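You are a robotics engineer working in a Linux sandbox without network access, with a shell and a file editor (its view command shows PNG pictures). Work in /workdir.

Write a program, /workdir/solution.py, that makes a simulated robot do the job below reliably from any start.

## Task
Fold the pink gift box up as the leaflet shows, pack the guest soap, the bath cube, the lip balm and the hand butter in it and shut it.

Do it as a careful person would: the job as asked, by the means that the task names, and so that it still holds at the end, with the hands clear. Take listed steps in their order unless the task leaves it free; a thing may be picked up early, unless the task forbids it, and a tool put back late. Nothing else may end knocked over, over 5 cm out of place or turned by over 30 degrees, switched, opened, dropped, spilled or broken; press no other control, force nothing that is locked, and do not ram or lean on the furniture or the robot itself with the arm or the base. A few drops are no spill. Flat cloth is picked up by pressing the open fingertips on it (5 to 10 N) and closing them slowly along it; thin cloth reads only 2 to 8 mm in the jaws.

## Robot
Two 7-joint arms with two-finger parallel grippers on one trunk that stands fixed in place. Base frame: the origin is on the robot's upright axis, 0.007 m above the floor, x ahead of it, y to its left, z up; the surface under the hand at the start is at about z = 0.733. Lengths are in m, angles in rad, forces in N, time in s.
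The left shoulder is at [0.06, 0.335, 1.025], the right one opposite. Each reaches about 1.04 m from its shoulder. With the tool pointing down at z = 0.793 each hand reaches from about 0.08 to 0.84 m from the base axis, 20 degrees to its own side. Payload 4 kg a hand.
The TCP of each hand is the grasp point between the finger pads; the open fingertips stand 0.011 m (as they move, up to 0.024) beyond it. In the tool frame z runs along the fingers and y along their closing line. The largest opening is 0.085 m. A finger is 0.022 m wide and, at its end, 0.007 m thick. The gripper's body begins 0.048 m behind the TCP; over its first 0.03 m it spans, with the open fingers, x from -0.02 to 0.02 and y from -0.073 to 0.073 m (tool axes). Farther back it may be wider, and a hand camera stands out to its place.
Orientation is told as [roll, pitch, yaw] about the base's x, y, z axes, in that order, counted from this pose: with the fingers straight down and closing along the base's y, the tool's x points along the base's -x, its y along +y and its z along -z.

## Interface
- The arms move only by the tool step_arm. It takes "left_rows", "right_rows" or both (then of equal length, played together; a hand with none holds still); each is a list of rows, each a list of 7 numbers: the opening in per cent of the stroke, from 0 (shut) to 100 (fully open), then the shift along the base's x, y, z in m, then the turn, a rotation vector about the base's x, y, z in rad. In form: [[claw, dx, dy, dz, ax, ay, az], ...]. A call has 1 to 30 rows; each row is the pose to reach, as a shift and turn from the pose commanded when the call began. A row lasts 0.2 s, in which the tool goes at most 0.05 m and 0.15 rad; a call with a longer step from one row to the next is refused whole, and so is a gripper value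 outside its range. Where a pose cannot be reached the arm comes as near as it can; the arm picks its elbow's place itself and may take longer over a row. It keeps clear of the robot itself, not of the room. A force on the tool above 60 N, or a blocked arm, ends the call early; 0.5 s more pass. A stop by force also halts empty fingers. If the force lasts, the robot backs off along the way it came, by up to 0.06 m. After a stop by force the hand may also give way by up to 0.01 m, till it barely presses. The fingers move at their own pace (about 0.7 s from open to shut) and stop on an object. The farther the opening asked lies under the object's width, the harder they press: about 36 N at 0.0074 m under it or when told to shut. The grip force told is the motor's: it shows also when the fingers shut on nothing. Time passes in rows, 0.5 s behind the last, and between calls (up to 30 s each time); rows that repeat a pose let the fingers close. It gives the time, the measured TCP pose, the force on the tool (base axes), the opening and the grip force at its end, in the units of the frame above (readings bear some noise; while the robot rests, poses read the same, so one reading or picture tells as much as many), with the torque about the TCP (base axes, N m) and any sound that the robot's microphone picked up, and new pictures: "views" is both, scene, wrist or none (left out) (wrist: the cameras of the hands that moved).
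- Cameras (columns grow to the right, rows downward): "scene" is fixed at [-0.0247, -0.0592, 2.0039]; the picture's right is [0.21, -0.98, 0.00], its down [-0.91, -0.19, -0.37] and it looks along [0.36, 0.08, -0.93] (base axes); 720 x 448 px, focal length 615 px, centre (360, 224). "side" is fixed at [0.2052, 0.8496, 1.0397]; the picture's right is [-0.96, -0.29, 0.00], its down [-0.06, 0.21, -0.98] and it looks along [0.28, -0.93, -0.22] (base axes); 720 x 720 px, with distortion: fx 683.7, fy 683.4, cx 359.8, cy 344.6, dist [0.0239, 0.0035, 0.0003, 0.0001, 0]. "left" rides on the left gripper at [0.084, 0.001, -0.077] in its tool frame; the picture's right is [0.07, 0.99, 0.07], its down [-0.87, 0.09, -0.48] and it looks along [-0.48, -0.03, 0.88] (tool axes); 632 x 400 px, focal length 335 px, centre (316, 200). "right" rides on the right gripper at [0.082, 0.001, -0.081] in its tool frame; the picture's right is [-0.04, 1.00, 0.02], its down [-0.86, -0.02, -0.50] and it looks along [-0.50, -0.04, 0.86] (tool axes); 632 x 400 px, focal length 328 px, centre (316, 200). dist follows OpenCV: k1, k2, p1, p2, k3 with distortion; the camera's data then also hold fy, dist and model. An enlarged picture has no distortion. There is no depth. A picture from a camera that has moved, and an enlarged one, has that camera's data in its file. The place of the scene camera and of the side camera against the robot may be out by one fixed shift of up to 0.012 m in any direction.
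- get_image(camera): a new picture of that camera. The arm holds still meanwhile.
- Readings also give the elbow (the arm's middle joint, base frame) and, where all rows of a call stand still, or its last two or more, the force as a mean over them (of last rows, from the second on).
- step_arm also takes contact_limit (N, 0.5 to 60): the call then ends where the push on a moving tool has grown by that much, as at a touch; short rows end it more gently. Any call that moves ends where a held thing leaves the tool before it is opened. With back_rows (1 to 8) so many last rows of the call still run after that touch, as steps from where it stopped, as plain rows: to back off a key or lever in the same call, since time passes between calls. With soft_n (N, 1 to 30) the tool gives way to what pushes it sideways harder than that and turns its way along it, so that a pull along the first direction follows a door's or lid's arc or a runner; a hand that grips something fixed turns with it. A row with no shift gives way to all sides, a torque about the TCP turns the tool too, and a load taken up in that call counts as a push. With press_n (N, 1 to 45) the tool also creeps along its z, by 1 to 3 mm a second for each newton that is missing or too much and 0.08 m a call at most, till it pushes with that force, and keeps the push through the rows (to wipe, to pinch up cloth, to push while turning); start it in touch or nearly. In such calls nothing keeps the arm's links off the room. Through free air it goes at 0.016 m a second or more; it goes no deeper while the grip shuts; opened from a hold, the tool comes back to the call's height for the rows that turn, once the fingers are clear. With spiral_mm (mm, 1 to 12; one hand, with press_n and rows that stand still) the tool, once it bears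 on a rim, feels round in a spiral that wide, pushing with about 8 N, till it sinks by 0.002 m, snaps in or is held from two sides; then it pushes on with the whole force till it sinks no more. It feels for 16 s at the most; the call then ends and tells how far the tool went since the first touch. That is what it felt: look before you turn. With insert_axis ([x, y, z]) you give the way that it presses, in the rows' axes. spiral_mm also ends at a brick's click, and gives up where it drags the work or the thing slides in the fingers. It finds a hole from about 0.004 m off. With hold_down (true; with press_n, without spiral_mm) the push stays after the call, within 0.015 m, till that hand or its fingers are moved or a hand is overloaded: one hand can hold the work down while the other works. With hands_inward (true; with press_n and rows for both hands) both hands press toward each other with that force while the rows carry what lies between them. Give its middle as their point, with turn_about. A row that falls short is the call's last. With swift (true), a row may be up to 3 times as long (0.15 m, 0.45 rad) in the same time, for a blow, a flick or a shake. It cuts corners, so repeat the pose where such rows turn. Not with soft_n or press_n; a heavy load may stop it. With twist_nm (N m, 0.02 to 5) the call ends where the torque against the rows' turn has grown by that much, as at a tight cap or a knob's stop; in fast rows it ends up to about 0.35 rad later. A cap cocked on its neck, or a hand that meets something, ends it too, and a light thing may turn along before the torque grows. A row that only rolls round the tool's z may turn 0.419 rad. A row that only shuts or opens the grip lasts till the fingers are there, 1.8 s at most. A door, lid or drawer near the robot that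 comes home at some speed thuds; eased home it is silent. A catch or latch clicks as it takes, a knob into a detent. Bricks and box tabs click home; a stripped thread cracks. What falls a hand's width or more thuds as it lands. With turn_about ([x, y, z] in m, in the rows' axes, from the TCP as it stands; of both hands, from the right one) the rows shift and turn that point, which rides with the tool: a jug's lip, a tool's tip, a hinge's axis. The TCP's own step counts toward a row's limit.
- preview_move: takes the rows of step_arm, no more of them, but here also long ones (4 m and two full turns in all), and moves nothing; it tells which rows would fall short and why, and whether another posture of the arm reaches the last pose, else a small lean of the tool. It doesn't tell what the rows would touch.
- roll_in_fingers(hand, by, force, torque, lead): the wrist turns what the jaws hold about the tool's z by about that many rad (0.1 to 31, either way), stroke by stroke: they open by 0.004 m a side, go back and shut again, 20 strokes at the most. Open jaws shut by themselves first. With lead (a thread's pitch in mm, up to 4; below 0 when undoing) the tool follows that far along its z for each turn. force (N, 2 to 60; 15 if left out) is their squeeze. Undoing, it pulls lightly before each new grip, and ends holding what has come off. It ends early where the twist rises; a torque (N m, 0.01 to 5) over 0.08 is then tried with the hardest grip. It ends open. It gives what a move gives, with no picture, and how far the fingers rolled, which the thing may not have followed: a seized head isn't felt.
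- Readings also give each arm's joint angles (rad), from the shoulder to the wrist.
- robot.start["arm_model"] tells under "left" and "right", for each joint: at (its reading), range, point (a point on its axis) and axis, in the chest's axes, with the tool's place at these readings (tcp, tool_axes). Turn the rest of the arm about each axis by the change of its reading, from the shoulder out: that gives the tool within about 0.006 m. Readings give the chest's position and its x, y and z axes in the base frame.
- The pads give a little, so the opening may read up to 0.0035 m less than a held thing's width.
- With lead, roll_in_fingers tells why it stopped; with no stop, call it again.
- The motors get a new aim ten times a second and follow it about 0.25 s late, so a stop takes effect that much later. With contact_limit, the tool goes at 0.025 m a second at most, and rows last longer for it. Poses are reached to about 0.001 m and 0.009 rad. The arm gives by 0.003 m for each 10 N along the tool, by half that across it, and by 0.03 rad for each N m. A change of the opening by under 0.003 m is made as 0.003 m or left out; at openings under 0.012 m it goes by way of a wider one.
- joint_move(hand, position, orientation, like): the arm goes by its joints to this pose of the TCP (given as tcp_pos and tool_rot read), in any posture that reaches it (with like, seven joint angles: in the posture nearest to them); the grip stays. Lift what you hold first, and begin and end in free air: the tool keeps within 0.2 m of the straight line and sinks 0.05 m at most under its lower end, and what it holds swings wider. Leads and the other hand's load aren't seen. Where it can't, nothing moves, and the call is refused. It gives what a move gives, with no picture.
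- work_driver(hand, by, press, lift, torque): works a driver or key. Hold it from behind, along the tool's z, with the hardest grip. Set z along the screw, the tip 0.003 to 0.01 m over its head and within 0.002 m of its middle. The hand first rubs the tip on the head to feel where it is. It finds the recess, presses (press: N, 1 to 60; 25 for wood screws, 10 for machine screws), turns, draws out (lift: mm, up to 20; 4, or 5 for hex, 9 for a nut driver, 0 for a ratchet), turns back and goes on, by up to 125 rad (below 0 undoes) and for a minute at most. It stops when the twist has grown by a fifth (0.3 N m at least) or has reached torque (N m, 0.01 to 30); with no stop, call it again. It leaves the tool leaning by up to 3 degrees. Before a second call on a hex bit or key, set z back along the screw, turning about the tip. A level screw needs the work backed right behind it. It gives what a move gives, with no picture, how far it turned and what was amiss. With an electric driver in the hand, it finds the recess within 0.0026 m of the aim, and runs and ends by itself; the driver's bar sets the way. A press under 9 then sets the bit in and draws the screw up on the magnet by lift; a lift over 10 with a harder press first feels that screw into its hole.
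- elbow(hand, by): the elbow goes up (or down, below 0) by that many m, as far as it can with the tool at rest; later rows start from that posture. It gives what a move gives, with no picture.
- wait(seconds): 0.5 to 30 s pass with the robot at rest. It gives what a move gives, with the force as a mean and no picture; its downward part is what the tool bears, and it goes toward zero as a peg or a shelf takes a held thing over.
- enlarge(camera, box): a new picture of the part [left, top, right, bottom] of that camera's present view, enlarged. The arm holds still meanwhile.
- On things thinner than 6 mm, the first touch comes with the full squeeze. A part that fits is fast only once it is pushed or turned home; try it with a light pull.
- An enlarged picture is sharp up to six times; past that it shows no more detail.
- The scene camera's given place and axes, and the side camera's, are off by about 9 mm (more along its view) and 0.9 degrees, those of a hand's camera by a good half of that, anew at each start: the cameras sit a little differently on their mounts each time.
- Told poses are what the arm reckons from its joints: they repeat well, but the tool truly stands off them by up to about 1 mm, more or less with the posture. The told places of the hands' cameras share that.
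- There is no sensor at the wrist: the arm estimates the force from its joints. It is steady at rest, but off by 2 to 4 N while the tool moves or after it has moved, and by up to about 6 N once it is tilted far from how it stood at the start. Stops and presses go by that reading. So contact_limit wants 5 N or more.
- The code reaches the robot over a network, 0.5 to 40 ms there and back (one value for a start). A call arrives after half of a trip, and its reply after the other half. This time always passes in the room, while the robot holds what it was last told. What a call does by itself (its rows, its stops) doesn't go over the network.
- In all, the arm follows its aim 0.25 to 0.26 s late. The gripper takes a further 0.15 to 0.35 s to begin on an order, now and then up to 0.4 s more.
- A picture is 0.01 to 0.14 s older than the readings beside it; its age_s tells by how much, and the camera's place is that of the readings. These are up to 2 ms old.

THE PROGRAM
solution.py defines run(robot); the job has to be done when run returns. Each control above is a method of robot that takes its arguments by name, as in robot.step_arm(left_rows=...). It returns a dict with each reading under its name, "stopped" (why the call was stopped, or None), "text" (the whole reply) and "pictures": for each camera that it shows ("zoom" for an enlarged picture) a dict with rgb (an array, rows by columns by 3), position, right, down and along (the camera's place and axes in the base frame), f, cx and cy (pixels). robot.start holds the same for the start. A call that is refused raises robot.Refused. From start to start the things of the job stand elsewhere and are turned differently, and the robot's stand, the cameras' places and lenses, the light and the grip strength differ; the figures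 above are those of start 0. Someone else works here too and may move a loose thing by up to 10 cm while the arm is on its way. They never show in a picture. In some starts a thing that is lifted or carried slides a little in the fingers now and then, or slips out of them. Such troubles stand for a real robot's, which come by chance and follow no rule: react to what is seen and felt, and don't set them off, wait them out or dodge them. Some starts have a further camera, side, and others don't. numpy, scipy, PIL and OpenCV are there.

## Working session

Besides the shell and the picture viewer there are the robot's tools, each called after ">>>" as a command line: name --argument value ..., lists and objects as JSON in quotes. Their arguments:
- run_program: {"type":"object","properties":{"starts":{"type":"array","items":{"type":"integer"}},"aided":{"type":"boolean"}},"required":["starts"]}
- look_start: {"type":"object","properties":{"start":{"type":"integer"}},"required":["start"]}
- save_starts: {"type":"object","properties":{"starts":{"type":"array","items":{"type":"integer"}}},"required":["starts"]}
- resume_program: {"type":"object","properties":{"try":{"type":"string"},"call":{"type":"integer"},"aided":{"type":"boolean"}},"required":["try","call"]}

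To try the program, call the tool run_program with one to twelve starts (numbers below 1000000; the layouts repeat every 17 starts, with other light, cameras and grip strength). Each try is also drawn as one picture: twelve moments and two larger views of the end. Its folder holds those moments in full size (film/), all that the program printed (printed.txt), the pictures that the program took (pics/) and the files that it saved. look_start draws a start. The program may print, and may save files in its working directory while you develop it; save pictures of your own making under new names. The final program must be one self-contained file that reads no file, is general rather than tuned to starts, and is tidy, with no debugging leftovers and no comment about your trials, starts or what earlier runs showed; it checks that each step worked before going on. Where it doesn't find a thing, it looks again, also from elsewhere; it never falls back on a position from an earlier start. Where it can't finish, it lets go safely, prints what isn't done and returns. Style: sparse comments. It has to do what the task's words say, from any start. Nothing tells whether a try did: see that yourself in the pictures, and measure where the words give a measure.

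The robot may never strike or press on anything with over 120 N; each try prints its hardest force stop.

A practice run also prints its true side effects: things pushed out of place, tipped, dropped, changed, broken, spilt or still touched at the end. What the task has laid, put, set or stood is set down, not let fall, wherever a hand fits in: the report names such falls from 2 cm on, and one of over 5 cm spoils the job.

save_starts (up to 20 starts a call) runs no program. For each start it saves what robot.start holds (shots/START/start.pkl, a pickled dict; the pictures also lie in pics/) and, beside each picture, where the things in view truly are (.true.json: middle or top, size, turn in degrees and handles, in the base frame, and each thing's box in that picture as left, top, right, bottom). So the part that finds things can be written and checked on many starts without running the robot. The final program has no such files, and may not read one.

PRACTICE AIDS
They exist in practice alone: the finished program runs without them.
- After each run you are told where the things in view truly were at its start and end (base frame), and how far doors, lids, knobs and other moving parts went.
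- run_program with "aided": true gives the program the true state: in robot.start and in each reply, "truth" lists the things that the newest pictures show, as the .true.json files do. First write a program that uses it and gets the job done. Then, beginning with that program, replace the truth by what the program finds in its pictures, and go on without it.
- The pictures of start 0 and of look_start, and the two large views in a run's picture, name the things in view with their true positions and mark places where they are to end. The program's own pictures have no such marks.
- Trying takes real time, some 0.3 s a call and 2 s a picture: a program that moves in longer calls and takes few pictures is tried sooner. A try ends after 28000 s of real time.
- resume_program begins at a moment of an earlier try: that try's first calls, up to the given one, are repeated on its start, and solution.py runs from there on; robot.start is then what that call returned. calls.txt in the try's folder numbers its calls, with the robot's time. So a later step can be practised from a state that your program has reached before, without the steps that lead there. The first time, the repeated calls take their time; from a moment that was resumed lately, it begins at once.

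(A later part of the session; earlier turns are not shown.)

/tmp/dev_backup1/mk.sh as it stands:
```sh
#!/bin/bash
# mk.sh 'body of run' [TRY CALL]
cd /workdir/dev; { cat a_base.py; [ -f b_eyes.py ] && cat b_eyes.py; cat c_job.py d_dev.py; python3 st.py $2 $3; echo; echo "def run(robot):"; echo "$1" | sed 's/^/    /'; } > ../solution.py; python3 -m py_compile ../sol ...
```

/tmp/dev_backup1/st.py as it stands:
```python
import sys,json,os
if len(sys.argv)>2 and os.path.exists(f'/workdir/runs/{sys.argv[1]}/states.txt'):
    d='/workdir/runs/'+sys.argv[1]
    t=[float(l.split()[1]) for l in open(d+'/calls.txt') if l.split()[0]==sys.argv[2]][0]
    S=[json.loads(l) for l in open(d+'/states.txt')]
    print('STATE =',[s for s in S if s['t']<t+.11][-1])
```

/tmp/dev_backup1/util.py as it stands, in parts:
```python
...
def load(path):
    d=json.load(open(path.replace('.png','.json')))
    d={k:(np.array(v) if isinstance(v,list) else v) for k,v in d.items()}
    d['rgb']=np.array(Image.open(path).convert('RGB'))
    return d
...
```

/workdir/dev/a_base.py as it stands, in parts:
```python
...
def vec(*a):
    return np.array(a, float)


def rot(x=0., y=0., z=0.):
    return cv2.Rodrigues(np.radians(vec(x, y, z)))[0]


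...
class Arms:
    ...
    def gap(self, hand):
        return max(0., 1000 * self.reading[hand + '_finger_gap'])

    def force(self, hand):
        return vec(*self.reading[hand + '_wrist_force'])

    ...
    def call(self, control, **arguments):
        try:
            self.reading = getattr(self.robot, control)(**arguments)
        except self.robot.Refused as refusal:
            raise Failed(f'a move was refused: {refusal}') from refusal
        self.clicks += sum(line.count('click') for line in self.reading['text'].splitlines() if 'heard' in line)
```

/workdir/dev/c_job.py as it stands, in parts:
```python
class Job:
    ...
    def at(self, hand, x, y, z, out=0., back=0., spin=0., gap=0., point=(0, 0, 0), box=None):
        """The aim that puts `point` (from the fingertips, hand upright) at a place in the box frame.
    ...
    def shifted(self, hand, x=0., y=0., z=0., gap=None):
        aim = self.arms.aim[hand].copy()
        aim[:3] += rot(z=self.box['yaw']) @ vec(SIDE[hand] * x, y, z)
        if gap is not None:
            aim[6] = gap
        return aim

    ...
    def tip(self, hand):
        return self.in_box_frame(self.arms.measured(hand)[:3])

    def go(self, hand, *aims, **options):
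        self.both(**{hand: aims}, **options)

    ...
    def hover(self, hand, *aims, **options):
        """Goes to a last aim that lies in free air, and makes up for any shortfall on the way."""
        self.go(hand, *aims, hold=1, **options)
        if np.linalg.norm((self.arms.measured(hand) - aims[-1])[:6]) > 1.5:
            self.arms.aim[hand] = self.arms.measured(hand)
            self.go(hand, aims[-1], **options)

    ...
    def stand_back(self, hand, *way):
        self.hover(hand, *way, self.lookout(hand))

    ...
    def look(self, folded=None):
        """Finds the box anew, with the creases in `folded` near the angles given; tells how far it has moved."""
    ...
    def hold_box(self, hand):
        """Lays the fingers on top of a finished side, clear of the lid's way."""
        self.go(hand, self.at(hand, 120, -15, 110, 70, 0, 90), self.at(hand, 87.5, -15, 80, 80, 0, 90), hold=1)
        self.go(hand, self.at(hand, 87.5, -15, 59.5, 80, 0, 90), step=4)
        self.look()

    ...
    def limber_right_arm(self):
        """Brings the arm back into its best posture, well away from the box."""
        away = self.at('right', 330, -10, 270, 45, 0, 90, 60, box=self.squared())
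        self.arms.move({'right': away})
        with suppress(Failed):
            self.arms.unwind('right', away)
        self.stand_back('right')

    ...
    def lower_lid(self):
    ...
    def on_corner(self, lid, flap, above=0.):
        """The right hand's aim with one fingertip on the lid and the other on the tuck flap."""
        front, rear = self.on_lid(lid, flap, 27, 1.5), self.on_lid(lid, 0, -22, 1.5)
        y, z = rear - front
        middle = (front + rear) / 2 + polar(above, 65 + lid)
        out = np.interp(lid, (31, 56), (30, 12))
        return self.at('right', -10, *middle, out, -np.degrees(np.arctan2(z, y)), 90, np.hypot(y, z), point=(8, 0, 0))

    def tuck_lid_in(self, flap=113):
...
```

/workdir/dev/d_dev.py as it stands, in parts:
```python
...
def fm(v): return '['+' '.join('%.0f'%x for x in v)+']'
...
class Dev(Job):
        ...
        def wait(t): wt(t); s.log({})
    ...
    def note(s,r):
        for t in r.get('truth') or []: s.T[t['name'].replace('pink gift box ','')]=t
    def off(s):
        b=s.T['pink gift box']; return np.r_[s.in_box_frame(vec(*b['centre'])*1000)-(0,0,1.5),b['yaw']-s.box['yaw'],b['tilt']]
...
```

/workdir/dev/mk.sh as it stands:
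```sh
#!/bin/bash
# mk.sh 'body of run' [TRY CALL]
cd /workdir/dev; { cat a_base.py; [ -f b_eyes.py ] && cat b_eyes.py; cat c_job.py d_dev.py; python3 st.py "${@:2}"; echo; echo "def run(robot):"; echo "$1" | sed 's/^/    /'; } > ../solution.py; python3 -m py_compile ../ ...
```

```bash
cd /workdir/dev; python3 - <<'EOF'
import json
for r in ('052_start312','052_start314'):
    L=[json.loads(l) for l in open(f'../runs/{r}/states.txt')]
    print(r)
    on=False;n=0
    for s in L:
        if s['fn'] in('slide_box',): on=True
        if on and s['fn'] in ('slide_box','fold_tuck_flap','limber_right_arm','hold_box','lower_lid','tuck_lid_in','close_lid') and n<42:
            n+=1
            print(s['t'],s['fn'],[round(x,2) for x in s['q']['right']],[round(x,2) for x in s['el']['right']],[round(s['box'][k]) for k in('x','y','yaw','back wall','lid','tuck flap','front wall')])
EOF
```

```text
052_start312
1038.4 slide_box [0.99, 0.5, 0.52, 1.96, 1.78, -0.85, -1.12] [0.18, -0.16, 1.39] [397, 292, -90, 90, -2, 3, 90]
1039.5 slide_box [0.99, 0.5, 0.52, 1.96, 1.78, -0.85, -1.12] [0.18, -0.16, 1.39] [445, 172, -90, 90, -2, 3, 90]
1039.5 slide_box [0.99, 0.5, 0.52, 1.96, 1.78, -0.85, -1.12] [0.18, -0.16, 1.39] [446, 172, -90, 89, -2, 3, 88]
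1044.4 fold_tuck_flap [0.82, 0.74, 1.02, 1.95, 1.61, -1.61, -3.06] [0.26, -0.12, 1.33] [446, 172, -90, 89, -2, 3, 88]
1054.9 limber_right_arm [0.59, 0.43, 1.03, 1.89, 2.11, -1.59, -0.78] [0.22, -0.24, 1.4] [446, 172, -90, 89, -2, 3, 88]
1066.9 limber_right_arm [-0.36, 0.69, -0.97, 1.93, -0.26, 0.48, 1.39] [0.3, -0.43, 1.35] [446, 172, -90, 89, -2, 3, 88]
1083.6 fold_tuck_flap [-0.39, 1.16, -0.67, 1.86, -1.33, 1.01, -0.24] [0.41, -0.48, 1.19] [447, 172, -90, 90, 0, 2, 90]
1085.0 fold_tuck_flap [-0.22, 1.2, -0.73, 1.81, -1.5, 0.89, -0.16] [0.44, -0.42, 1.18] [447, 172, -90, 90, 0, 2, 90]
1086.5 fold_tuck_flap [-0.22, 1.2, -0.73, 1.81, -1.5, 0.9, -0.16] [0.44, -0.42, 1.18] [447, 172, -90, 90, 0, 2, 90]
1091.6 fold_tuck_flap [-0.22, 1.33, -0.72, 1.85, -1.52, 0.9, 2.16] [0.46, -0.42, 1.13] [447, 172, -90, 90, 0, 2, 90]
1098.1 fold_tuck_flap [-0.22, 1.33, -0.72, 1.85, -1.53, 0.89, 2.17] [0.46, -0.42, 1.13] [447, 172, -90, 90, 0, 2, 90]
1100.4 fold_tuck_flap [-0.23, 1.26, -0.74, 1.9, -1.57, 0.87, 1.15] [0.45, -0.43, 1.16] [447, 172, -90, 90, 0, 2, 90]
1101.7 fold_tuck_flap [-0.23, 1.26, -0.74, 1.9, -1.56, 0.87, 1.14] [0.45, -0.43, 1.16] [447, 172, -90, 90, 0, 2, 90]
1107.3 fold_tuck_flap [-0.64, 1.1, -1.1, 2.07, -0.95, 0.42, 2.43] [0.35, -0.56, 1.22] [447, 172, -90, 90, 0, 2, 90]
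1108.3 fold_tuck_flap [-0.64, 1.09, -1.1, 2.07, -0.95, 0.42, 2.43] [0.35, -0.56, 1.22] [447, 172, -90, 90, 0, 2, 90]
1108.3 fold_tuck_flap [-0.64, 1.09, -1.1, 2.07, -0.95, 0.42, 2.43] [0.35, -0.56, 1.22] [448, 174, -90, 91, 1, 62, 90]
1110.7 fold_tuck_flap [-0.15, 0.55, -0.62, 1.93, -0.7, 0.59, 1.77] [0.27, -0.37, 1.38] [448, 174, -90, 91, 1, 62, 90]
1111.4 fold_tuck_flap [-0.17, 0.56, -0.64, 1.94, -0.71, 0.57, 1.8] [0.28, -0.37, 1.38] [448, 174, -90, 91, 1, 62, 90]
1170.4 limber_right_arm [-0.63, 0.39, -0.64, 1.83, -0.63, 1.12, 1.94] [0.18, -0.43, 1.42] [450, 170, -89, 91, -3, 61, 90]
1174.2 limber_right_arm [-0.36, 0.69, -0.96, 1.92, -0.27, 0.48, 1.42] [0.3, -0.43, 1.35] [450, 170, -89, 91, -3, 61, 90]
1176.8 hold_box [-0.35, 0.69, -0.95, 1.92, -0.27, 0.49, 1.41] [0.3, -0.43, 1.35] [450, 170, -89, 91, -3, 61, 90]
1178.5 hold_box [-0.35, 0.69, -0.95, 1.92, -0.27, 0.49, 1.41] [0.3, -0.43, 1.35] [450, 170, -89, 91, -3, 61, 90]
1179.5 hold_box [-0.35, 0.69, -0.95, 1.92, -0.27, 0.49, 1.41] [0.3, -0.43, 1.35] [450, 170, -89, 91, -3, 61, 90]
1179.5 hold_box [-0.35, 0.69, -0.95, 1.92, -0.27, 0.49, 1.41] [0.3, -0.43, 1.35] [450, 171, -89, 90, -2, 61, 90]
1181.7 lower_lid [0.36, 0.97, -0.55, 0.99, -0.02, 1.07, 0.94] [0.38, -0.21, 1.27] [450, 171, -89, 90, -2, 61, 90]
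1186.0 lower_lid [0.36, 0.89, -0.57, 1.16, -0.04, 0.96, 0.91] [0.36, -0.22, 1.29] [450, 171, -89, 90, -2, 61, 90]
1187.9 lower_lid [-0.36, 0.7, -0.97, 1.92, -0.24, 0.49, 1.4] [0.31, -0.43, 1.35] [450, 171, -89, 90, -2, 61, 90]
1189.0 lower_lid [-0.36, 0.7, -0.97, 1.91, -0.24, 0.49, 1.4] [0.31, -0.43, 1.35] [450, 171, -89, 90, -2, 61, 90]
1189.0 lower_lid [-0.36, 0.7, -0.97, 1.91, -0.24, 0.49, 1.4] [0.31, -0.43, 1.35] [450, 171, -89, 91, 21, 62, 90]
1192.1 tuck_lid_in [0.36, 1.1, -0.69, 0.82, -0.16, 1.42, 0.87] [0.41, -0.2, 1.22] [450, 171, -89, 91, 21, 62, 90]
1197.4 tuck_lid_in [1.38, 0.71, 0.33, 1.69, 0.56, 0.39, -0.06] [0.12, -0.06, 1.34] [450, 171, -89, 91, 21, 62, 90]
1200.0 tuck_lid_in [1.62, 0.85, 0.46, 1.8, 1.26, 0.41, -0.95] [0.05, -0.01, 1.3] [450, 171, -89, 91, 21, 62, 90]
1202.0 tuck_lid_in [0.69, 0.83, -0.54, 1.46, 0.6, 0.76, 0.15] [0.3, -0.14, 1.31] [450, 171, -89, 91, 21, 62, 90]
1204.3 tuck_lid_in [0.67, 0.86, -0.55, 1.44, 0.58, 0.75, 0.19] [0.31, -0.14, 1.3] [450, 171, -89, 91, 21, 62, 90]
1212.8 tuck_lid_in [0.67, 0.86, -0.55, 1.44, 0.58, 0.75, 0.19] [0.31, -0.14, 1.3] [450, 171, -89, 91, 21, 62, 90]
1215.4 tuck_lid_in [0.56, 0.95, -0.68, 1.27, 0.45, 0.96, 0.37] [0.35, -0.16, 1.27] [450, 171, -89, 91, 21, 62, 90]
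1217.7 tuck_lid_in [-0.46, 0.85, -1.22, 1.91, 0.28, 0.48, 0.92] [0.34, -0.48, 1.31] [450, 171, -89, 91, 21, 62, 90]
1218.4 tuck_lid_in [-0.46, 0.85, -1.22, 1.91, 0.28, 0.49, 0.92] [0.34, -0.48, 1.31] [450, 171, -89, 91, 21, 62, 90]
1222.1 close_lid [-0.46, 0.85, -1.22, 1.91, 0.28, 0.49, 0.92] [0.34, -0.48, 1.31] [450, 171, -89, 91, 21, 62, 90]
1222.8 close_lid [-0.46, 0.85, -1.22, 1.91, 0.28, 0.49, 0.92] [0.34, -0.48, 1.31] [450, 171, -89, 91, 21, 62, 90]
1224.1 close_lid [-0.71, 1.56, -1.33, 2.02, 0.44, 0.28, 1.3] [0.37, -0.61, 1.04] [450, 171, -89, 91, 21, 62, 90]
1225.1 close_lid [-0.71, 1.55, -1.33, 2.02, 0.44, 0.28, 1.3] [0.37, -0.61, 1.04] [450, 171, -89, 91, 21, 88, 90]
052_start314
971.9 slide_box [-0.29, 1.21, -1.65, 1.92, 1.31, 0.79, -0.15] [0.43, -0.46, 1.18] [443, 247, -93, 89, -2, 2, 91]
972.9 slide_box [-0.29, 1.21, -1.65, 1.92, 1.31, 0.79, -0.15] [0.43, -0.46, 1.18] [445, 127, -90, 89, -2, 2, 91]
972.9 slide_box [-0.29, 1.21, -1.65, 1.92, 1.31, 0.79, -0.15] [0.43, -0.46, 1.18] [444, 128, -90, 89, -1, 3, 92]
979.7 fold_tuck_flap [-0.79, 1.83, -1.55, 1.85, 0.33, 0.51, -1.6] [0.34, -0.63, 0.92] [444, 128, -90, 89, -1, 3, 92]
981.2 fold_tuck_flap [-0.57, 1.81, -1.53, 1.84, 0.31, 0.31, -1.58] [0.4, -0.56, 0.93] [444, 128, -90, 89, -1, 3, 92]
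982.7 fold_tuck_flap [-0.58, 1.81, -1.53, 1.83, 0.31, 0.31, -1.58] [0.4, -0.56, 0.93] [444, 128, -90, 89, -1, 3, 92]
994.5 fold_tuck_flap [-0.55, 1.65, -1.16, 1.89, -0.92, 0.4, 1.8] [0.41, -0.56, 1.0] [444, 128, -90, 89, -1, 3, 92]
1001.1 fold_tuck_flap [-0.55, 1.65, -1.16, 1.89, -0.92, 0.4, 1.8] [0.41, -0.56, 1.0] [444, 128, -90, 89, -1, 3, 92]
1003.9 fold_tuck_flap [-0.49, 1.45, -1.04, 1.93, -1.22, 0.55, 0.96] [0.42, -0.53, 1.08] [444, 128, -90, 89, -1, 3, 92]
1005.4 fold_tuck_flap [-0.49, 1.45, -1.04, 1.93, -1.22, 0.55, 0.97] [0.42, -0.54, 1.08] [444, 128, -90, 89, -1, 3, 92]
1010.9 fold_tuck_flap [-0.82, 1.24, -1.27, 2.09, -0.35, 0.37, 1.9] [0.32, -0.63, 1.17] [444, 128, -90, 89, -1, 3, 92]
1011.9 fold_tuck_flap [-0.82, 1.24, -1.27, 2.09, -0.35, 0.37, 1.9] [0.32, -0.63, 1.17] [444, 128, -90, 89, -1, 3, 92]
1011.9 fold_tuck_flap [-0.82, 1.24, -1.27, 2.09, -0.35, 0.37, 1.9] [0.32, -0.63, 1.17] [445, 128, -90, 90, 0, 73, 92]
1014.3 fold_tuck_flap [-0.48, 0.66, -0.98, 1.98, -0.32, 0.52, 1.52] [0.28, -0.46, 1.36] [445, 128, -90, 90, 0, 73, 92]
1015.0 fold_tuck_flap [-0.49, 0.66, -0.98, 1.98, -0.32, 0.52, 1.52] [0.28, -0.46, 1.36] [445, 128, -90, 90, 0, 73, 92]
1074.2 limber_right_arm [-1.01, 0.58, -1.11, 1.8, -0.31, 1.07, 1.71] [0.17, -0.53, 1.38] [448, 125, -89, 90, -2, 70, 90]
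1076.6 limber_right_arm [-0.49, 0.67, -0.98, 1.95, -0.3, 0.56, 1.52] [0.28, -0.46, 1.36] [448, 125, -89, 90, -2, 70, 90]
1078.6 hold_box [-0.49, 0.67, -0.98, 1.95, -0.3, 0.55, 1.52] [0.28, -0.46, 1.36] [448, 125, -89, 90, -2, 70, 90]
1080.3 hold_box [-0.49, 0.67, -0.98, 1.95, -0.3, 0.55, 1.52] [0.28, -0.46, 1.36] [448, 125, -89, 90, -2, 70, 90]
1081.3 hold_box [-0.49, 0.67, -0.98, 1.95, -0.3, 0.55, 1.52] [0.28, -0.46, 1.36] [448, 125, -89, 90, -2, 70, 90]
1081.3 hold_box [-0.49, 0.67, -0.98, 1.95, -0.3, 0.55, 1.52] [0.28, -0.46, 1.36] [447, 125, -89, 91, -3, 70, 90]
1083.5 lower_lid [0.27, 0.92, -0.57, 1.11, -0.04, 1.04, 0.99] [0.38, -0.25, 1.28] [447, 125, -89, 91, -3, 70, 90]
1087.8 lower_lid [0.26, 0.83, -0.6, 1.28, -0.06, 0.94, 0.97] [0.36, -0.26, 1.31] [447, 125, -89, 91, -3, 70, 90]
1090.3 lower_lid [-0.48, 0.67, -0.96, 1.94, -0.3, 0.56, 1.52] [0.28, -0.46, 1.36] [447, 125, -89, 91, -3, 70, 90]
1091.3 lower_lid [-0.48, 0.67, -0.96, 1.94, -0.31, 0.56, 1.52] [0.28, -0.46, 1.36] [447, 125, -89, 91, -3, 70, 90]
1091.3 lower_lid [-0.48, 0.67, -0.96, 1.94, -0.31, 0.56, 1.52] [0.28, -0.46, 1.36] [447, 125, -89, 91, 22, 71, 90]
1094.2 tuck_lid_in [0.27, 1.04, -0.68, 0.97, -0.19, 1.38, 0.93] [0.41, -0.24, 1.24] [447, 125, -89, 91, 22, 71, 90]
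1098.2 tuck_lid_in [1.43, 0.64, 0.43, 1.85, 0.53, 0.28, -0.04] [0.1, -0.08, 1.36] [447, 125, -89, 91, 22, 71, 90]
1101.3 tuck_lid_in [1.56, 0.78, 0.37, 1.96, 1.6, 0.47, -1.26] [0.07, -0.03, 1.32] [447, 125, -89, 91, 22, 71, 90]
1103.4 tuck_lid_in [0.58, 0.77, -0.61, 1.61, 0.68, 0.69, 0.1] [0.31, -0.18, 1.33] [447, 125, -89, 91, 22, 71, 90]
1105.8 tuck_lid_in [0.56, 0.81, -0.62, 1.6, 0.65, 0.68, 0.14] [0.32, -0.17, 1.32] [447, 125, -89, 91, 22, 71, 90]
1114.3 tuck_lid_in [0.56, 0.81, -0.62, 1.6, 0.65, 0.68, 0.14] [0.32, -0.17, 1.32] [447, 125, -89, 91, 22, 71, 90]
1116.8 tuck_lid_in [0.44, 0.91, -0.76, 1.43, 0.5, 0.9, 0.34] [0.36, -0.2, 1.29] [447, 125, -89, 91, 22, 71, 90]
1118.9 tuck_lid_in [-0.61, 0.89, -1.31, 1.95, 0.34, 0.55, 0.93] [0.32, -0.52, 1.3] [447, 125, -89, 91, 22, 71, 90]
1122.8 close_lid [-0.61, 0.89, -1.31, 1.94, 0.34, 0.55, 0.93] [0.32, -0.52, 1.29] [447, 125, -89, 91, 22, 71, 90]
1124.8 close_lid [-0.83, 1.57, -1.36, 2.03, 0.46, 0.39, 1.29] [0.33, -0.65, 1.03] [447, 125, -89, 91, 22, 71, 90]
1125.9 close_lid [-0.83, 1.57, -1.36, 2.03, 0.46, 0.39, 1.29] [0.33, -0.65, 1.03] [447, 125, -89, 91, 22, 88, 90]
1125.9 close_lid [-0.83, 1.57, -1.36, 2.03, 0.46, 0.39, 1.29] [0.33, -0.65, 1.03] [447, 127, -89, 92, 83, 88, 89]
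```

```bash
cd /workdir/dev; python3 - <<'EOF'
import pickle,glob
for r in ('052_start312','052_start314','052_start305','047_start206'):
    print(r)
    for f in sorted(glob.glob(f'../runs/{r}/d*.pkl')):
        d=pickle.load(open(f,'rb'))
        if d['fn'] in ('hold_box','lower_lid','lift_front_wall','lift_side'):
            q=d['r']; print(' ',f[-8:],d['fn'],q['t'],q['left_wrist_force'],q['left_tcp_pos'],q['left_moment'],q['right_wrist_force'],[l[:150] for l in q['text'].split('\n') if l and not l.startswith(('t:','left_','right_','chest'))])
EOF
grep -n "SYNC" ../runs/052_start305/log.txt | cut -c1-140
```

```text
052_start312
  d012.pkl lift_front_wall 105.9 [-3.2, 0.3, 33.8] [0.4046, 0.3334, 0.7716] [0.5, 0.19, 0.15] [-3.6, -1.0, -0.8] []
  d023.pkl lift_side 300.1 [1.6, 3.3, 0.2] [0.3878, 0.4743, 0.8313] [0.17, 0.43, -0.01] [0.0, -1.7, 4.6] []
  d028.pkl lift_side 334.5 [-1.0, 0.1, 9.3] [0.3402, 0.34, 0.7904] [0.29, 0.27, 0.54] [-0.5, -2.8, -0.9] []
  d030.pkl lift_side 377.6 [-0.9, 2.6, 1.0] [0.3882, 0.4756, 0.8333] [0.13, 0.08, 0.32] [-0.9, -3.9, 12.1] []
  d165.pkl hold_box 1179.5 [3.5, 2.7, 30.0] [0.4342, 0.2818, 0.8225] [0.14, -0.03, -0.08] [0.5, -1.8, 0.4] []
  d166.pkl lower_lid 1189.0 [3.5, 2.9, 30.4] [0.4342, 0.2818, 0.8224] [0.13, -0.04, -0.1] [0.1, -2.0, 0.9] []
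  d170.pkl hold_box 1250.9 [1.7, 1.6, 30.0] [0.4425, 0.2813, 0.8224] [0.07, 0.04, 0.03] [-0.6, -0.3, 0.0] []
  d174.pkl hold_box 1310.2 [1.7, 4.6, 31.8] [0.4504, 0.2829, 0.8225] [0.43, -0.05, 0.25] [-0.1, -1.9, 0.5] []
052_start314
  d012.pkl lift_front_wall 90.4 [-3.6, 0.4, 25.9] [0.4651, 0.2802, 0.7728] [-0.24, -0.06, 0.28] [-3.5, 1.1, -2.5] []
  d023.pkl lift_side 284.3 [-0.6, 3.0, -0.3] [0.4491, 0.4254, 0.8336] [-0.18, -0.01, -0.06] [-1.3, -0.2, 4.0] []
  d028.pkl lift_side 314.6 [-1.1, 3.5, 7.2] [0.3931, 0.296, 0.7912] [-0.3, -0.02, 0.02] [-1.0, -1.8, -1.0] []
  d030.pkl lift_side 356.0 [-1.8, 2.3, 0.5] [0.4496, 0.4239, 0.8334] [-0.15, -0.19, 0.13] [-1.8, -2.1, 12.6] []
  d158.pkl hold_box 1081.3 [0.5, 3.0, 31.5] [0.4313, 0.2357, 0.8243] [-0.3, 0.03, 0.13] [-1.8, 1.2, -0.8] []
  d159.pkl lower_lid 1091.3 [0.7, 2.7, 30.9] [0.4313, 0.2357, 0.8242] [-0.33, 0.07, 0.1] [-0.6, 0.5, -0.1] []
052_start305
  d012.pkl lift_front_wall 92.8 [-2.0, 0.8, 28.6] [0.4431, 0.1621, 0.7623] [-0.16, -0.1, 0.08] [-4.5, 1.0, -2.6] []
  d023.pkl lift_side 283.7 [-0.7, 1.2, -1.6] [0.4249, 0.3057, 0.8229] [-0.28, -0.12, -0.06] [-1.0, 0.8, 2.4] []
  d028.pkl lift_side 313.9 [-0.1, -0.2, 5.8] [0.3716, 0.1743, 0.781] [-0.2, -0.16, 0.04] [-1.5, 1.6, -2.7] []
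  d030.pkl lift_side 356.0 [0.5, -0.4, -1.5] [0.4243, 0.3044, 0.8238] [-0.25, -0.11, -0.04] [-1.1, -1.8, 13.9] []
  d113.pkl hold_box 893.3 [1.8, 2.2, 25.2] [0.4303, 0.2199, 0.8132] [-0.77, -0.27, -0.14] [-0.3, 2.4, 0.2] []
  d114.pkl lower_lid 903.3 [1.6, 1.1, 25.5] [0.43, 0.2195, 0.8132] [-0.64, -0.19, -0.08] [0.5, 2.5, 0.8] []
047_start206
  d012.pkl lift_front_wall 88.6 [-2.1, 0.0, 27.1] [0.4154, 0.2444, 0.7645] [-0.33, 0.15, 0.13] [-1.1, 0.4, -1.6] []
  d023.pkl lift_side 284.1 [1.2, -1.4, -3.6] [0.3962, 0.3877, 0.8256] [-0.27, 0.06, -0.26] [-1.9, -1.1, 4.4] []
  d028.pkl lift_side 316.5 [0.2, -0.5, 3.4] [0.345, 0.2559, 0.7826] [-0.21, -0.18, 0.12] [-0.5, -0.6, -0.4] []
  d030.pkl lift_side 357.0 [1.3, -1.7, -3.3] [0.395, 0.3886, 0.8261] [-0.35, 0.12, -0.2] [-1.2, -0.5, 12.7] []
  d061.pkl hold_box 640.2 [3.9, -4.2, 22.8] [0.4332, 0.2197, 0.8158] [-1.1, 0.03, -0.57] [-0.6, -0.3, 0.9] []
  d062.pkl lower_lid 649.6 [3.6, -4.0, 22.6] [0.4331, 0.2195, 0.8158] [-1.08, 0.04, -0.53] [-2.0, -0.1, 1.9] []
122:390.6 fold Re[-2 -0 7]F[-2 -2 0] SYNC
232:938.1 close_lid Le[1 1 12]F[2 -1 -1] SYNC box[-0 6 1 0 0]
```

```bash
cd /workdir/dev; cat st.py; awk '$2>1022 && $2<1030 || $2>1160 && $2<1193' ../runs/052_start312/calls.txt | tr '\n' ';'
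```

```text
import sys,json,os
a=sys.argv[1:]; out=[]
for run,call in zip(a[::2],a[1::2]):
    d='/workdir/runs/'+run
    t=[float(l.split()[1]) for l in open(d+'/calls.txt') if l.split()[0]==call][0]
    S=[json.loads(l) for l in open(d+'/states.txt')]
    out.append([s for s in S if s['t']<t+.11][-1])
if out: print('STATES =',out)
778 1024.9 s step_arm;779 1026.2 s step_arm;780 1027.2 s wait;781 1027.2 s get_image;782 1027.2 s get_image;783 1028.9 s step_arm;784 1029.9 s wait;866 1161.2 s step_arm;867 1162.5 s step_arm;868 1163.5 s wait;869 1163.5 s get_image;870 1163.6 s get_image;871 1165.6 s step_arm;872 1167.6 s step_arm;873 1168.6 s wait;874 1168.7 s get_image;875 1168.7 s get_image;876 1170.4 s step_arm;877 1172.5 s joint_move;878 1174.2 s step_arm;879 1176.8 s step_arm;880 1178.5 s step_arm;881 1179.5 s wait;882 1179.6 s get_image;883 1179.6 s get_image;884 1181.7 s step_arm;885 1186.0 s step_arm;886 1187.9 s step_arm;887 1189.0 s wait;888 1189.0 s get_image;889 1189.0 s get_image;890 1192.1 s step_arm;
```

```bash
cd /workdir/dev; cat > /tmp/body.py <<'EOF'
j=Dev(robot); A=j.arms; call=A.call
def c(control,**k):
    call(control,**k); r=A.reading; j.note(r); B=rot(z=j.box['yaw']).T
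    print(r['t'],control[:4],'L',fm(B@A.force('left')),'z%.1f'%j.tip('left')[2],'R',fm(B@A.force('right')),'box',fm(j.off()),[round(j.T[n]['now']) for n in('lid','tuck flap')],[l[:150] for l in r['text'].split('\n') if l and not l.startswith(('t:','left_','right_','chest','left joints','right joints'))])
A.call=c
j.limber_right_arm(); j.hold_box('left'); j.lower_lid()
s=j; flap=113; lids=(31,45,56)
s.hover('right', s.on_corner(lids[0], 45, 35) + vec(0, -60, 15, 0, 0, 0, 0), s.on_corner(lids[0], 45, 30))
for l,f in ((31,65),(38,78),(45,90),(50,101),(56,113),(63,113)):
    s.go('right', s.on_corner(l,f), step=5)
A.wait(2)
EOF
./mk.sh "$(cat /tmp/body.py)" 052_start312 875
```

```text
(no output)
```

>>> resume_program --try "052_start312" --call 875 --aided true

```text
start 312: the program ran to its end; ended at 1207 s after 22 calls; force stops 0; side effects: gift box flap is still touched; gift box left roll is still touched; picture: runs/053_start312/film.png
truly, at the start (base frame, m): pink gift box middle [0.412, 0.363, 0.749], turned -58.0 degrees; guest soap middle [0.44, -0.006, 0.762], turned 6.0 degrees; pink gift box inside top [0.415, 0.365, 0.751], turned -58.0 degrees; bath cube middle [0.345, -0.067, 0.764], turned -94.0 degrees; lip balm middle [0.347, -0.004, 0.761], turned -88.0 degrees; hand butter middle [0.437, -0.066, 0.763], turned -88.0 degrees; pink gift box back wall middle [0.482, 0.407, 0.749], turned to -0.0 degrees (shut 90.0, open 0.0); pink gift box lid middle [0.551, 0.45, 0.749], turned to -0.0 degrees (shut 90.0, open 0.0); pink gift box left back ear middle [0.422, 0.5, 0.749], turned to 0.0 degrees (shut 90.0, open 0.0); pink gift box right back ear middle [0.54, 0.312, 0.749], turned to 0.0 degrees (shut 90.0, open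 0.0); pink gift box left lid wing middle [0.498, 0.536, 0.749], turned to 0.0 degrees (shut 90.0, open 0.0); pink gift box right lid wing middle [0.605, 0.365, 0.749], turned to 0.0 degrees (shut 90.0, open 0.0); pink gift box left outer wall middle [0.348, 0.465, 0.749], turned to -0.0 degrees (shut 90.0, open 0.0); pink gift box right outer wall middle [0.476, 0.261, 0.749], turned to -0.0 degrees (shut 90.0, open 0.0); pink gift box front wall middle [0.342, 0.319, 0.749], turned to 0.0 degrees (shut 90.0, open 0.0); pink gift box tuck flap middle [0.617, 0.492, 0.749], turned to -0.0 degrees (shut 90.0, open 0.0)
truly, at the end (base frame, m): pink gift box middle [0.45, 0.17, 0.749], turned -89.0 degrees; guest soap middle [0.472, 0.137, 0.76], turned 90.0 degrees; pink gift box inside top [0.454, 0.17, 0.751], turned -89.0 degrees; bath cube middle [0.428, 0.135, 0.762], turned 90.0 degrees; lip balm middle [0.43, 0.207, 0.76], turned 148.0 degrees; hand butter middle [0.471, 0.209, 0.762], turned -152.0 degrees; pink gift box left wall top middle [0.448, 0.257, 0.807], turned to 92.6 degrees (shut 90.0, open 0.0); pink gift box tuck flap middle [0.405, 0.169, 0.825], turned to 106.8 degrees (shut 90.0, open 0.0); pink gift box left lid wing middle [0.445, 0.248, 0.81], turned to 95.4 degrees (shut 90.0, open 0.0); pink gift box left outer wall middle [0.448, 0.261, 0.778], turned to 90.2 degrees (shut 90.0, open 0.0); pink gift box left front ear middle [0.418, 0.257, 0.777], turned to 90.0 degrees (shut 90.0, open 0.0); pink gift box left inner wall middle [0.448, 0.254, 0.778], turned to 86.7 degrees (shut 90.0, open 0.0); pink gift box lid middle [0.456, 0.17, 0.829], turned to 65.1 degrees (shut 90.0, open 0.0); pink gift box left back ear middle [0.478,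 0.258, 0.777], turned to 90.0 degrees (shut 90.0, open 0.0); pink gift box front wall middle [0.396, 0.169, 0.778], turned to 89.8 degrees (shut 90.0, open 0.0); pink gift box right lid wing middle [0.448, 0.092, 0.81], turned to 94.3 degrees (shut 90.0, open 0.0)
truly, parts that move: pink gift box back wall turns from 90 (shut) to 0 (open) degrees: -0 at the start, -0 to 152.3 on the way, 90.7 at the end; pink gift box lid turns from 90 (shut) to 0 (open) degrees: -0 at the start, -1.9 to 65.1 on the way, 65.1 at the end; pink gift box left back ear turns from 90 (shut) to 0 (open) degrees: 0 at the start, -42.5 to 157.3 on the way, 90 at the end; pink gift box right back ear turns from 90 (shut) to 0 (open) degrees: 0 at the start, -42.5 to 157.7 on the way, 89.5 at the end; pink gift box left lid wing turns from 90 (shut) to 0 (open) degrees: 0 at the start, 0 to 161.3 on the way, 95.4 at the end; pink gift box right lid wing turns from 90 (shut) to 0 (open) degrees: 0 at the start, -18.7 to 165.8 on the way, 94.3 at the end; pink gift box left outer wall turns from 90 (shut) to 0 (open) degrees: -0 at the start, -0.1 to 90.2 on the way, 90.2 at the end; pink gift box right outer wall turns from 90 (shut) to 0 (open) degrees: -0 at the start, -0 to 90.4 on the way, 89.5 at the end
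1173.6 step L [-0 3 2] z175.2 R [1 -0 1] box [0 0 1 0 0] [-1, 62] []
1175.6 join L [-0 3 2] z175.2 R [2 0 2] box [0 0 1 0 0] [-1, 62] []
1177.4 step L [-2 2 2] z175.3 R [3 0 2] box [0 0 1 0 0] [-1, 62] []
1179.3 step L [-1 3 4] z80.8 R [3 -0 2] box [0 0 1 0 0] [-1, 62] []
1181.0 step L [-1 4 29] z72.6 R [3 -1 2] box [0 0 1 0 0] [-1, 62] []
1182.0 wait L [-1 4 29] z72.6 R [3 -0 2] box [0 0 1 0 0] [-1, 62] []
1184.3 step L [-1 5 30] z72.6 R [2 0 0] box [1 0 1 -0 0] [-1, 62] []
1188.7 step L [-1 5 30] z72.6 R [2 1 -0] box [1 0 1 -0 0] [22, 62] []
1191.2 step L [-1 4 30] z72.6 R [2 0 1] box [1 0 1 -0 0] [22, 62] []
1192.2 wait L [-1 4 30] z72.6 R [2 0 1] box [1 0 1 -0 0] [22, 62] []
1195.8 step L [-2 4 30] z72.6 R [2 1 2] box [1 0 1 0 0] [23, 62] []
1197.8 step L [-1 4 30] z72.6 R [-1 0 2] box [1 0 1 0 0] [31, 68] []
1199.0 step L [-1 4 30] z72.6 R [0 -1 2] box [1 0 1 0 0] [37, 81] []
1200.8 step L [-1 4 30] z72.5 R [0 -1 2] box [1 0 1 0 0] [46, 88] []
1202.2 step L [-1 4 30] z72.6 R [1 -1 3] box [1 0 1 0 0] [50, 98] []
1203.4 step L [-1 4 30] z72.6 R [2 -4 2] box [1 0 1 0 0] [57, 108] []
1204.5 step L [-1 4 30] z72.6 R [3 -4 2] box [1 0 1 0 0] [65, 107] []
1207.0 wait L [-1 4 30] z72.5 R [2 -4 2] box [1 0 1 0 0] [65, 107] []
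```

```bash
cd /workdir/dev; awk '$2>1188 && $2<1226' ../runs/052_start312/calls.txt | tr '\n' ';'; echo; awk '$2>958 && $2<996' ../runs/052_start310/calls.txt | tr '\n' ';'; echo; awk '$2>1090 && $2<1124' ../runs/052_start314/calls.txt | tr '\n' ';'; echo; for r in ../runs/04[6-9]* ../runs/052*; do echo $(basename $r) $(grep SYNC $r/log.txt | awk '{print $2}' | tr '\n' ' '); done | awk 'NF>1' | tr '\n' ';'
```

```text
887 1189.0 s wait;888 1189.0 s get_image;889 1189.0 s get_image;890 1192.1 s step_arm;891 1196.5 s step_arm;892 1197.4 s step_arm;893 1200.0 s step_arm;894 1202.0 s step_arm;895 1204.3 s step_arm;896 1212.8 s wait;897 1215.4 s step_arm;898 1217.7 s step_arm;899 1218.4 s step_arm;900 1220.2 s elbow;901 1222.1 s step_arm;902 1222.8 s step_arm;903 1224.1 s step_arm;904 1225.1 s wait;905 1225.1 s get_image;906 1225.2 s get_image;
706 958.7 s step_arm;707 959.7 s wait;708 959.8 s get_image;709 959.8 s get_image;710 962.9 s step_arm;711 967.7 s step_arm;712 968.5 s step_arm;713 972.2 s step_arm;714 974.4 s step_arm;715 976.8 s step_arm;716 985.3 s wait;717 987.9 s step_arm;718 990.1 s step_arm;719 992.2 s elbow;720 994.2 s step_arm;721 994.9 s step_arm;
840 1090.3 s step_arm;841 1091.3 s wait;842 1091.3 s get_image;843 1091.3 s get_image;844 1094.2 s step_arm;845 1098.2 s step_arm;846 1101.3 s step_arm;847 1103.4 s step_arm;848 1105.8 s step_arm;849 1114.3 s wait;850 1116.8 s step_arm;851 1118.9 s step_arm;852 1120.9 s elbow;853 1122.8 s step_arm;
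046_start116 close_lid;046_start200 fold;046_start202 close_lid;046_start203 fold;047_start202 close_lid;047_start206 close_lid;048_start210 overlook;048_start211 fold;052_start305 fold close_lid;052_start310 close_lid;052_start312 close_lid;grep: ../runs/049_start300/log.txt: No such file or directory
grep: ../runs/049_start301/log.txt: No such file or directory
grep: ../runs/049_start302/log.txt: No such file or directory
grep: ../runs/049_start303/log.txt: No such file or directory
grep: ../runs/049_start304/log.txt: No such file or directory
grep: ../runs/049_start305/log.txt: No such file or directory
grep: ../runs/049_start306/log.txt: No such file or directory
grep: ../runs/049_start307/log.txt: No such file or directory
grep: ../runs/049_start308/log.txt: No such file or directory
grep: ../runs/049_start309/log.txt: No such file or directory
```

```bash
cd /workdir/dev; cat > /tmp/body.py <<'EOF'
j=Dev(robot); A=j.arms; call=A.call
def c(control,**k):
    call(control,**k); r=A.reading; j.note(r); B=rot(z=j.box['yaw']).T
    print(r['t'],control[:4],'L',fm(B@A.force('left')),fm(j.tip('left')),'R',fm(B@A.force('right')),'g%.0f/%.0f'%(A.gap('right'),r['right_gripper_force']),'box',fm(j.off()),[round(j.T[n]['now']) for n in('lid','tuck flap')],[l[:250] for l in r['text'].split('\n') if l and not l.startswith(('t:','left_','right_','chest','left joints','right joints'))])
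j.limber_right_arm(); s=j; hand='left'
A.call=c
s.go(hand, s.at(hand, 120, -15, 110, 70, 0, 90), s.at(hand, 87.5, -15, 80, 80, 0, 90), hold=1)
s.go(hand, s.arms.aim[hand], hold=8, press_n=28, hold_down=True, insert_axis=[0,0,-1])
s.look()
j.lower_lid()
j.tuck_lid_in()
s.stand_back('left', s.shifted('left', x=5, z=30))
EOF
./mk.sh "$(cat /tmp/body.py)" 052_start312 875
```

```text
(no output)
```

>>> resume_program --try "052_start312" --call 875 --aided true

```text
start 312: the program ran to its end; ended at 1226 s after 27 calls; force stops 0; side effects: none; picture: runs/054_start312/film.png
truly, at the start (base frame, m): pink gift box middle [0.412, 0.363, 0.749], turned -58.0 degrees; guest soap middle [0.44, -0.006, 0.762], turned 6.0 degrees; pink gift box inside top [0.415, 0.365, 0.751], turned -58.0 degrees; bath cube middle [0.345, -0.067, 0.764], turned -94.0 degrees; lip balm middle [0.347, -0.004, 0.761], turned -88.0 degrees; hand butter middle [0.437, -0.066, 0.763], turned -88.0 degrees; pink gift box back wall middle [0.482, 0.407, 0.749], turned to -0.0 degrees (shut 90.0, open 0.0); pink gift box lid middle [0.551, 0.45, 0.749], turned to -0.0 degrees (shut 90.0, open 0.0); pink gift box left back ear middle [0.422, 0.5, 0.749], turned to 0.0 degrees (shut 90.0, open 0.0); pink gift box right back ear middle [0.54, 0.312, 0.749], turned to 0.0 degrees (shut 90.0, open 0.0); pink gift box left lid wing middle [0.498, 0.536, 0.749], turned to 0.0 degrees (shut 90.0, open 0.0); pink gift box right lid wing middle [0.605, 0.365, 0.749], turned to 0.0 degrees (shut 90.0, open 0.0); pink gift box left outer wall middle [0.348, 0.465, 0.749], turned to -0.0 degrees (shut 90.0, open 0.0); pink gift box right outer wall middle [0.476, 0.261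, 0.749], turned to -0.0 degrees (shut 90.0, open 0.0); pink gift box front wall middle [0.342, 0.319, 0.749], turned to 0.0 degrees (shut 90.0, open 0.0); pink gift box tuck flap middle [0.617, 0.492, 0.749], turned to -0.0 degrees (shut 90.0, open 0.0)
truly, at the end (base frame, m): 
truly, parts that move: pink gift box back wall turns from 90 (shut) to 0 (open) degrees: -0 at the start, -0 to 91 on the way, 91 at the end; pink gift box lid turns from 90 (shut) to 0 (open) degrees: -0 at the start, -1.4 to 91.4 on the way, 91.4 at the end; pink gift box left back ear turns from 90 (shut) to 0 (open) degrees: 0 at the start, 0 to 90 on the way, 90 at the end; pink gift box right back ear turns from 90 (shut) to 0 (open) degrees: 0 at the start, 0 to 0 on the way, 0 at the end; pink gift box left lid wing turns from 90 (shut) to 0 (open) degrees: 0 at the start, 0 to 95.5 on the way, 95.4 at the end; pink gift box right lid wing turns from 90 (shut) to 0 (open) degrees: 0 at the start, 0 to 94.4 on the way, 94.3 at the end; pink gift box left outer wall turns from 90 (shut) to 0 (open) degrees: -0 at the start, -0 to 90.4 on the way, 90.4 at the end; pink gift box right outer wall turns from 90 (shut) to 0 (open) degrees: -0 at the start, -0 to 89.5 on the way, 89.5 at the end
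1179.3 step L [-1 3 4] [-93 -14 81] R [3 -0 2] g60/0 box [0 0 1 0 0] [-1, 62] []
1181.6 step L [-2 4 28] [-87 -15 72] R [3 0 2] g60/0 box [0 0 1 0 0] [-1, 62] []
1182.6 wait L [-2 4 28] [-87 -15 72] R [3 -0 2] g60/0 box [0 0 1 0 0] [-1, 62] []
1184.8 step L [-1 4 28] [-87 -14 72] R [3 0 0] g0/28 box [1 0 1 -0 0] [-1, 62] []
1189.2 step L [-2 4 28] [-87 -14 72] R [2 -0 2] g0/28 box [1 0 1 -0 0] [22, 62] []
1190.9 step L [-2 3 27] [-87 -14 72] R [2 -3 1] g60/0 box [1 0 1 -0 0] [22, 62] []
1191.9 wait L [-2 3 27] [-87 -14 72] R [3 -1 1] g60/0 box [1 0 1 -0 0] [22, 62] []
1195.2 step L [-2 3 28] [-87 -15 72] R [3 1 1] g46/0 box [0 0 1 0 0] [23, 62] []
1199.6 step L [-2 3 27] [-87 -15 72] R [2 -2 2] g29/1 box [0 0 1 0 0] [56, 104] ['stopped in row 17 (right hand): the held thing left the tool; the commanded pose is now the measured one']
1200.3 step L [-2 4 27] [-87 -15 72] R [1 -5 3] g30/1 box [0 0 1 0 0] [58, 111] []
1202.9 step L [-2 3 27] [-87 -15 72] R [3 -5 2] g30/1 box [0 0 1 0 0] [74, 110] []
1204.9 step L [-2 4 27] [-87 -14 72] R [3 0 3] g48/0 box [0 0 1 0 0] [80, 98] []
1207.2 step L [-2 4 27] [-87 -14 72] R [2 -1 6] g49/2 box [0 0 1 0 0] [91, 88] []
1215.7 wait L [-2 4 27] [-87 -14 72] R [2 -1 6] g49/2 box [0 0 1 0 0] [91, 88] []
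1218.2 step L [-2 4 27] [-87 -14 72] R [2 -2 2] g48/0 box [0 0 1 0 0] [91, 88] []
1221.1 step L [-2 3 27] [-87 -14 72] R [1 -0 1] g60/0 box [0 0 1 0 0] [91, 88] []
1221.8 step L [-2 3 27] [-87 -14 72] R [2 0 1] g60/0 box [0 0 1 0 0] [91, 88] []
1223.6 elbo L [-3 3 26] [-87 -14 72] R [2 1 0] g60/0 box [0 0 1 0 0] [91, 88] []
1225.5 step L [1 2 0] [-167 -9 153] R [3 0 0] g60/0 box [0 0 1 0 0] [91, 88] []
1226.3 step L [-1 1 -0] [-170 -10 175] R [3 0 1] g60/0 box [0 0 1 0 0] [91, 88] []
```

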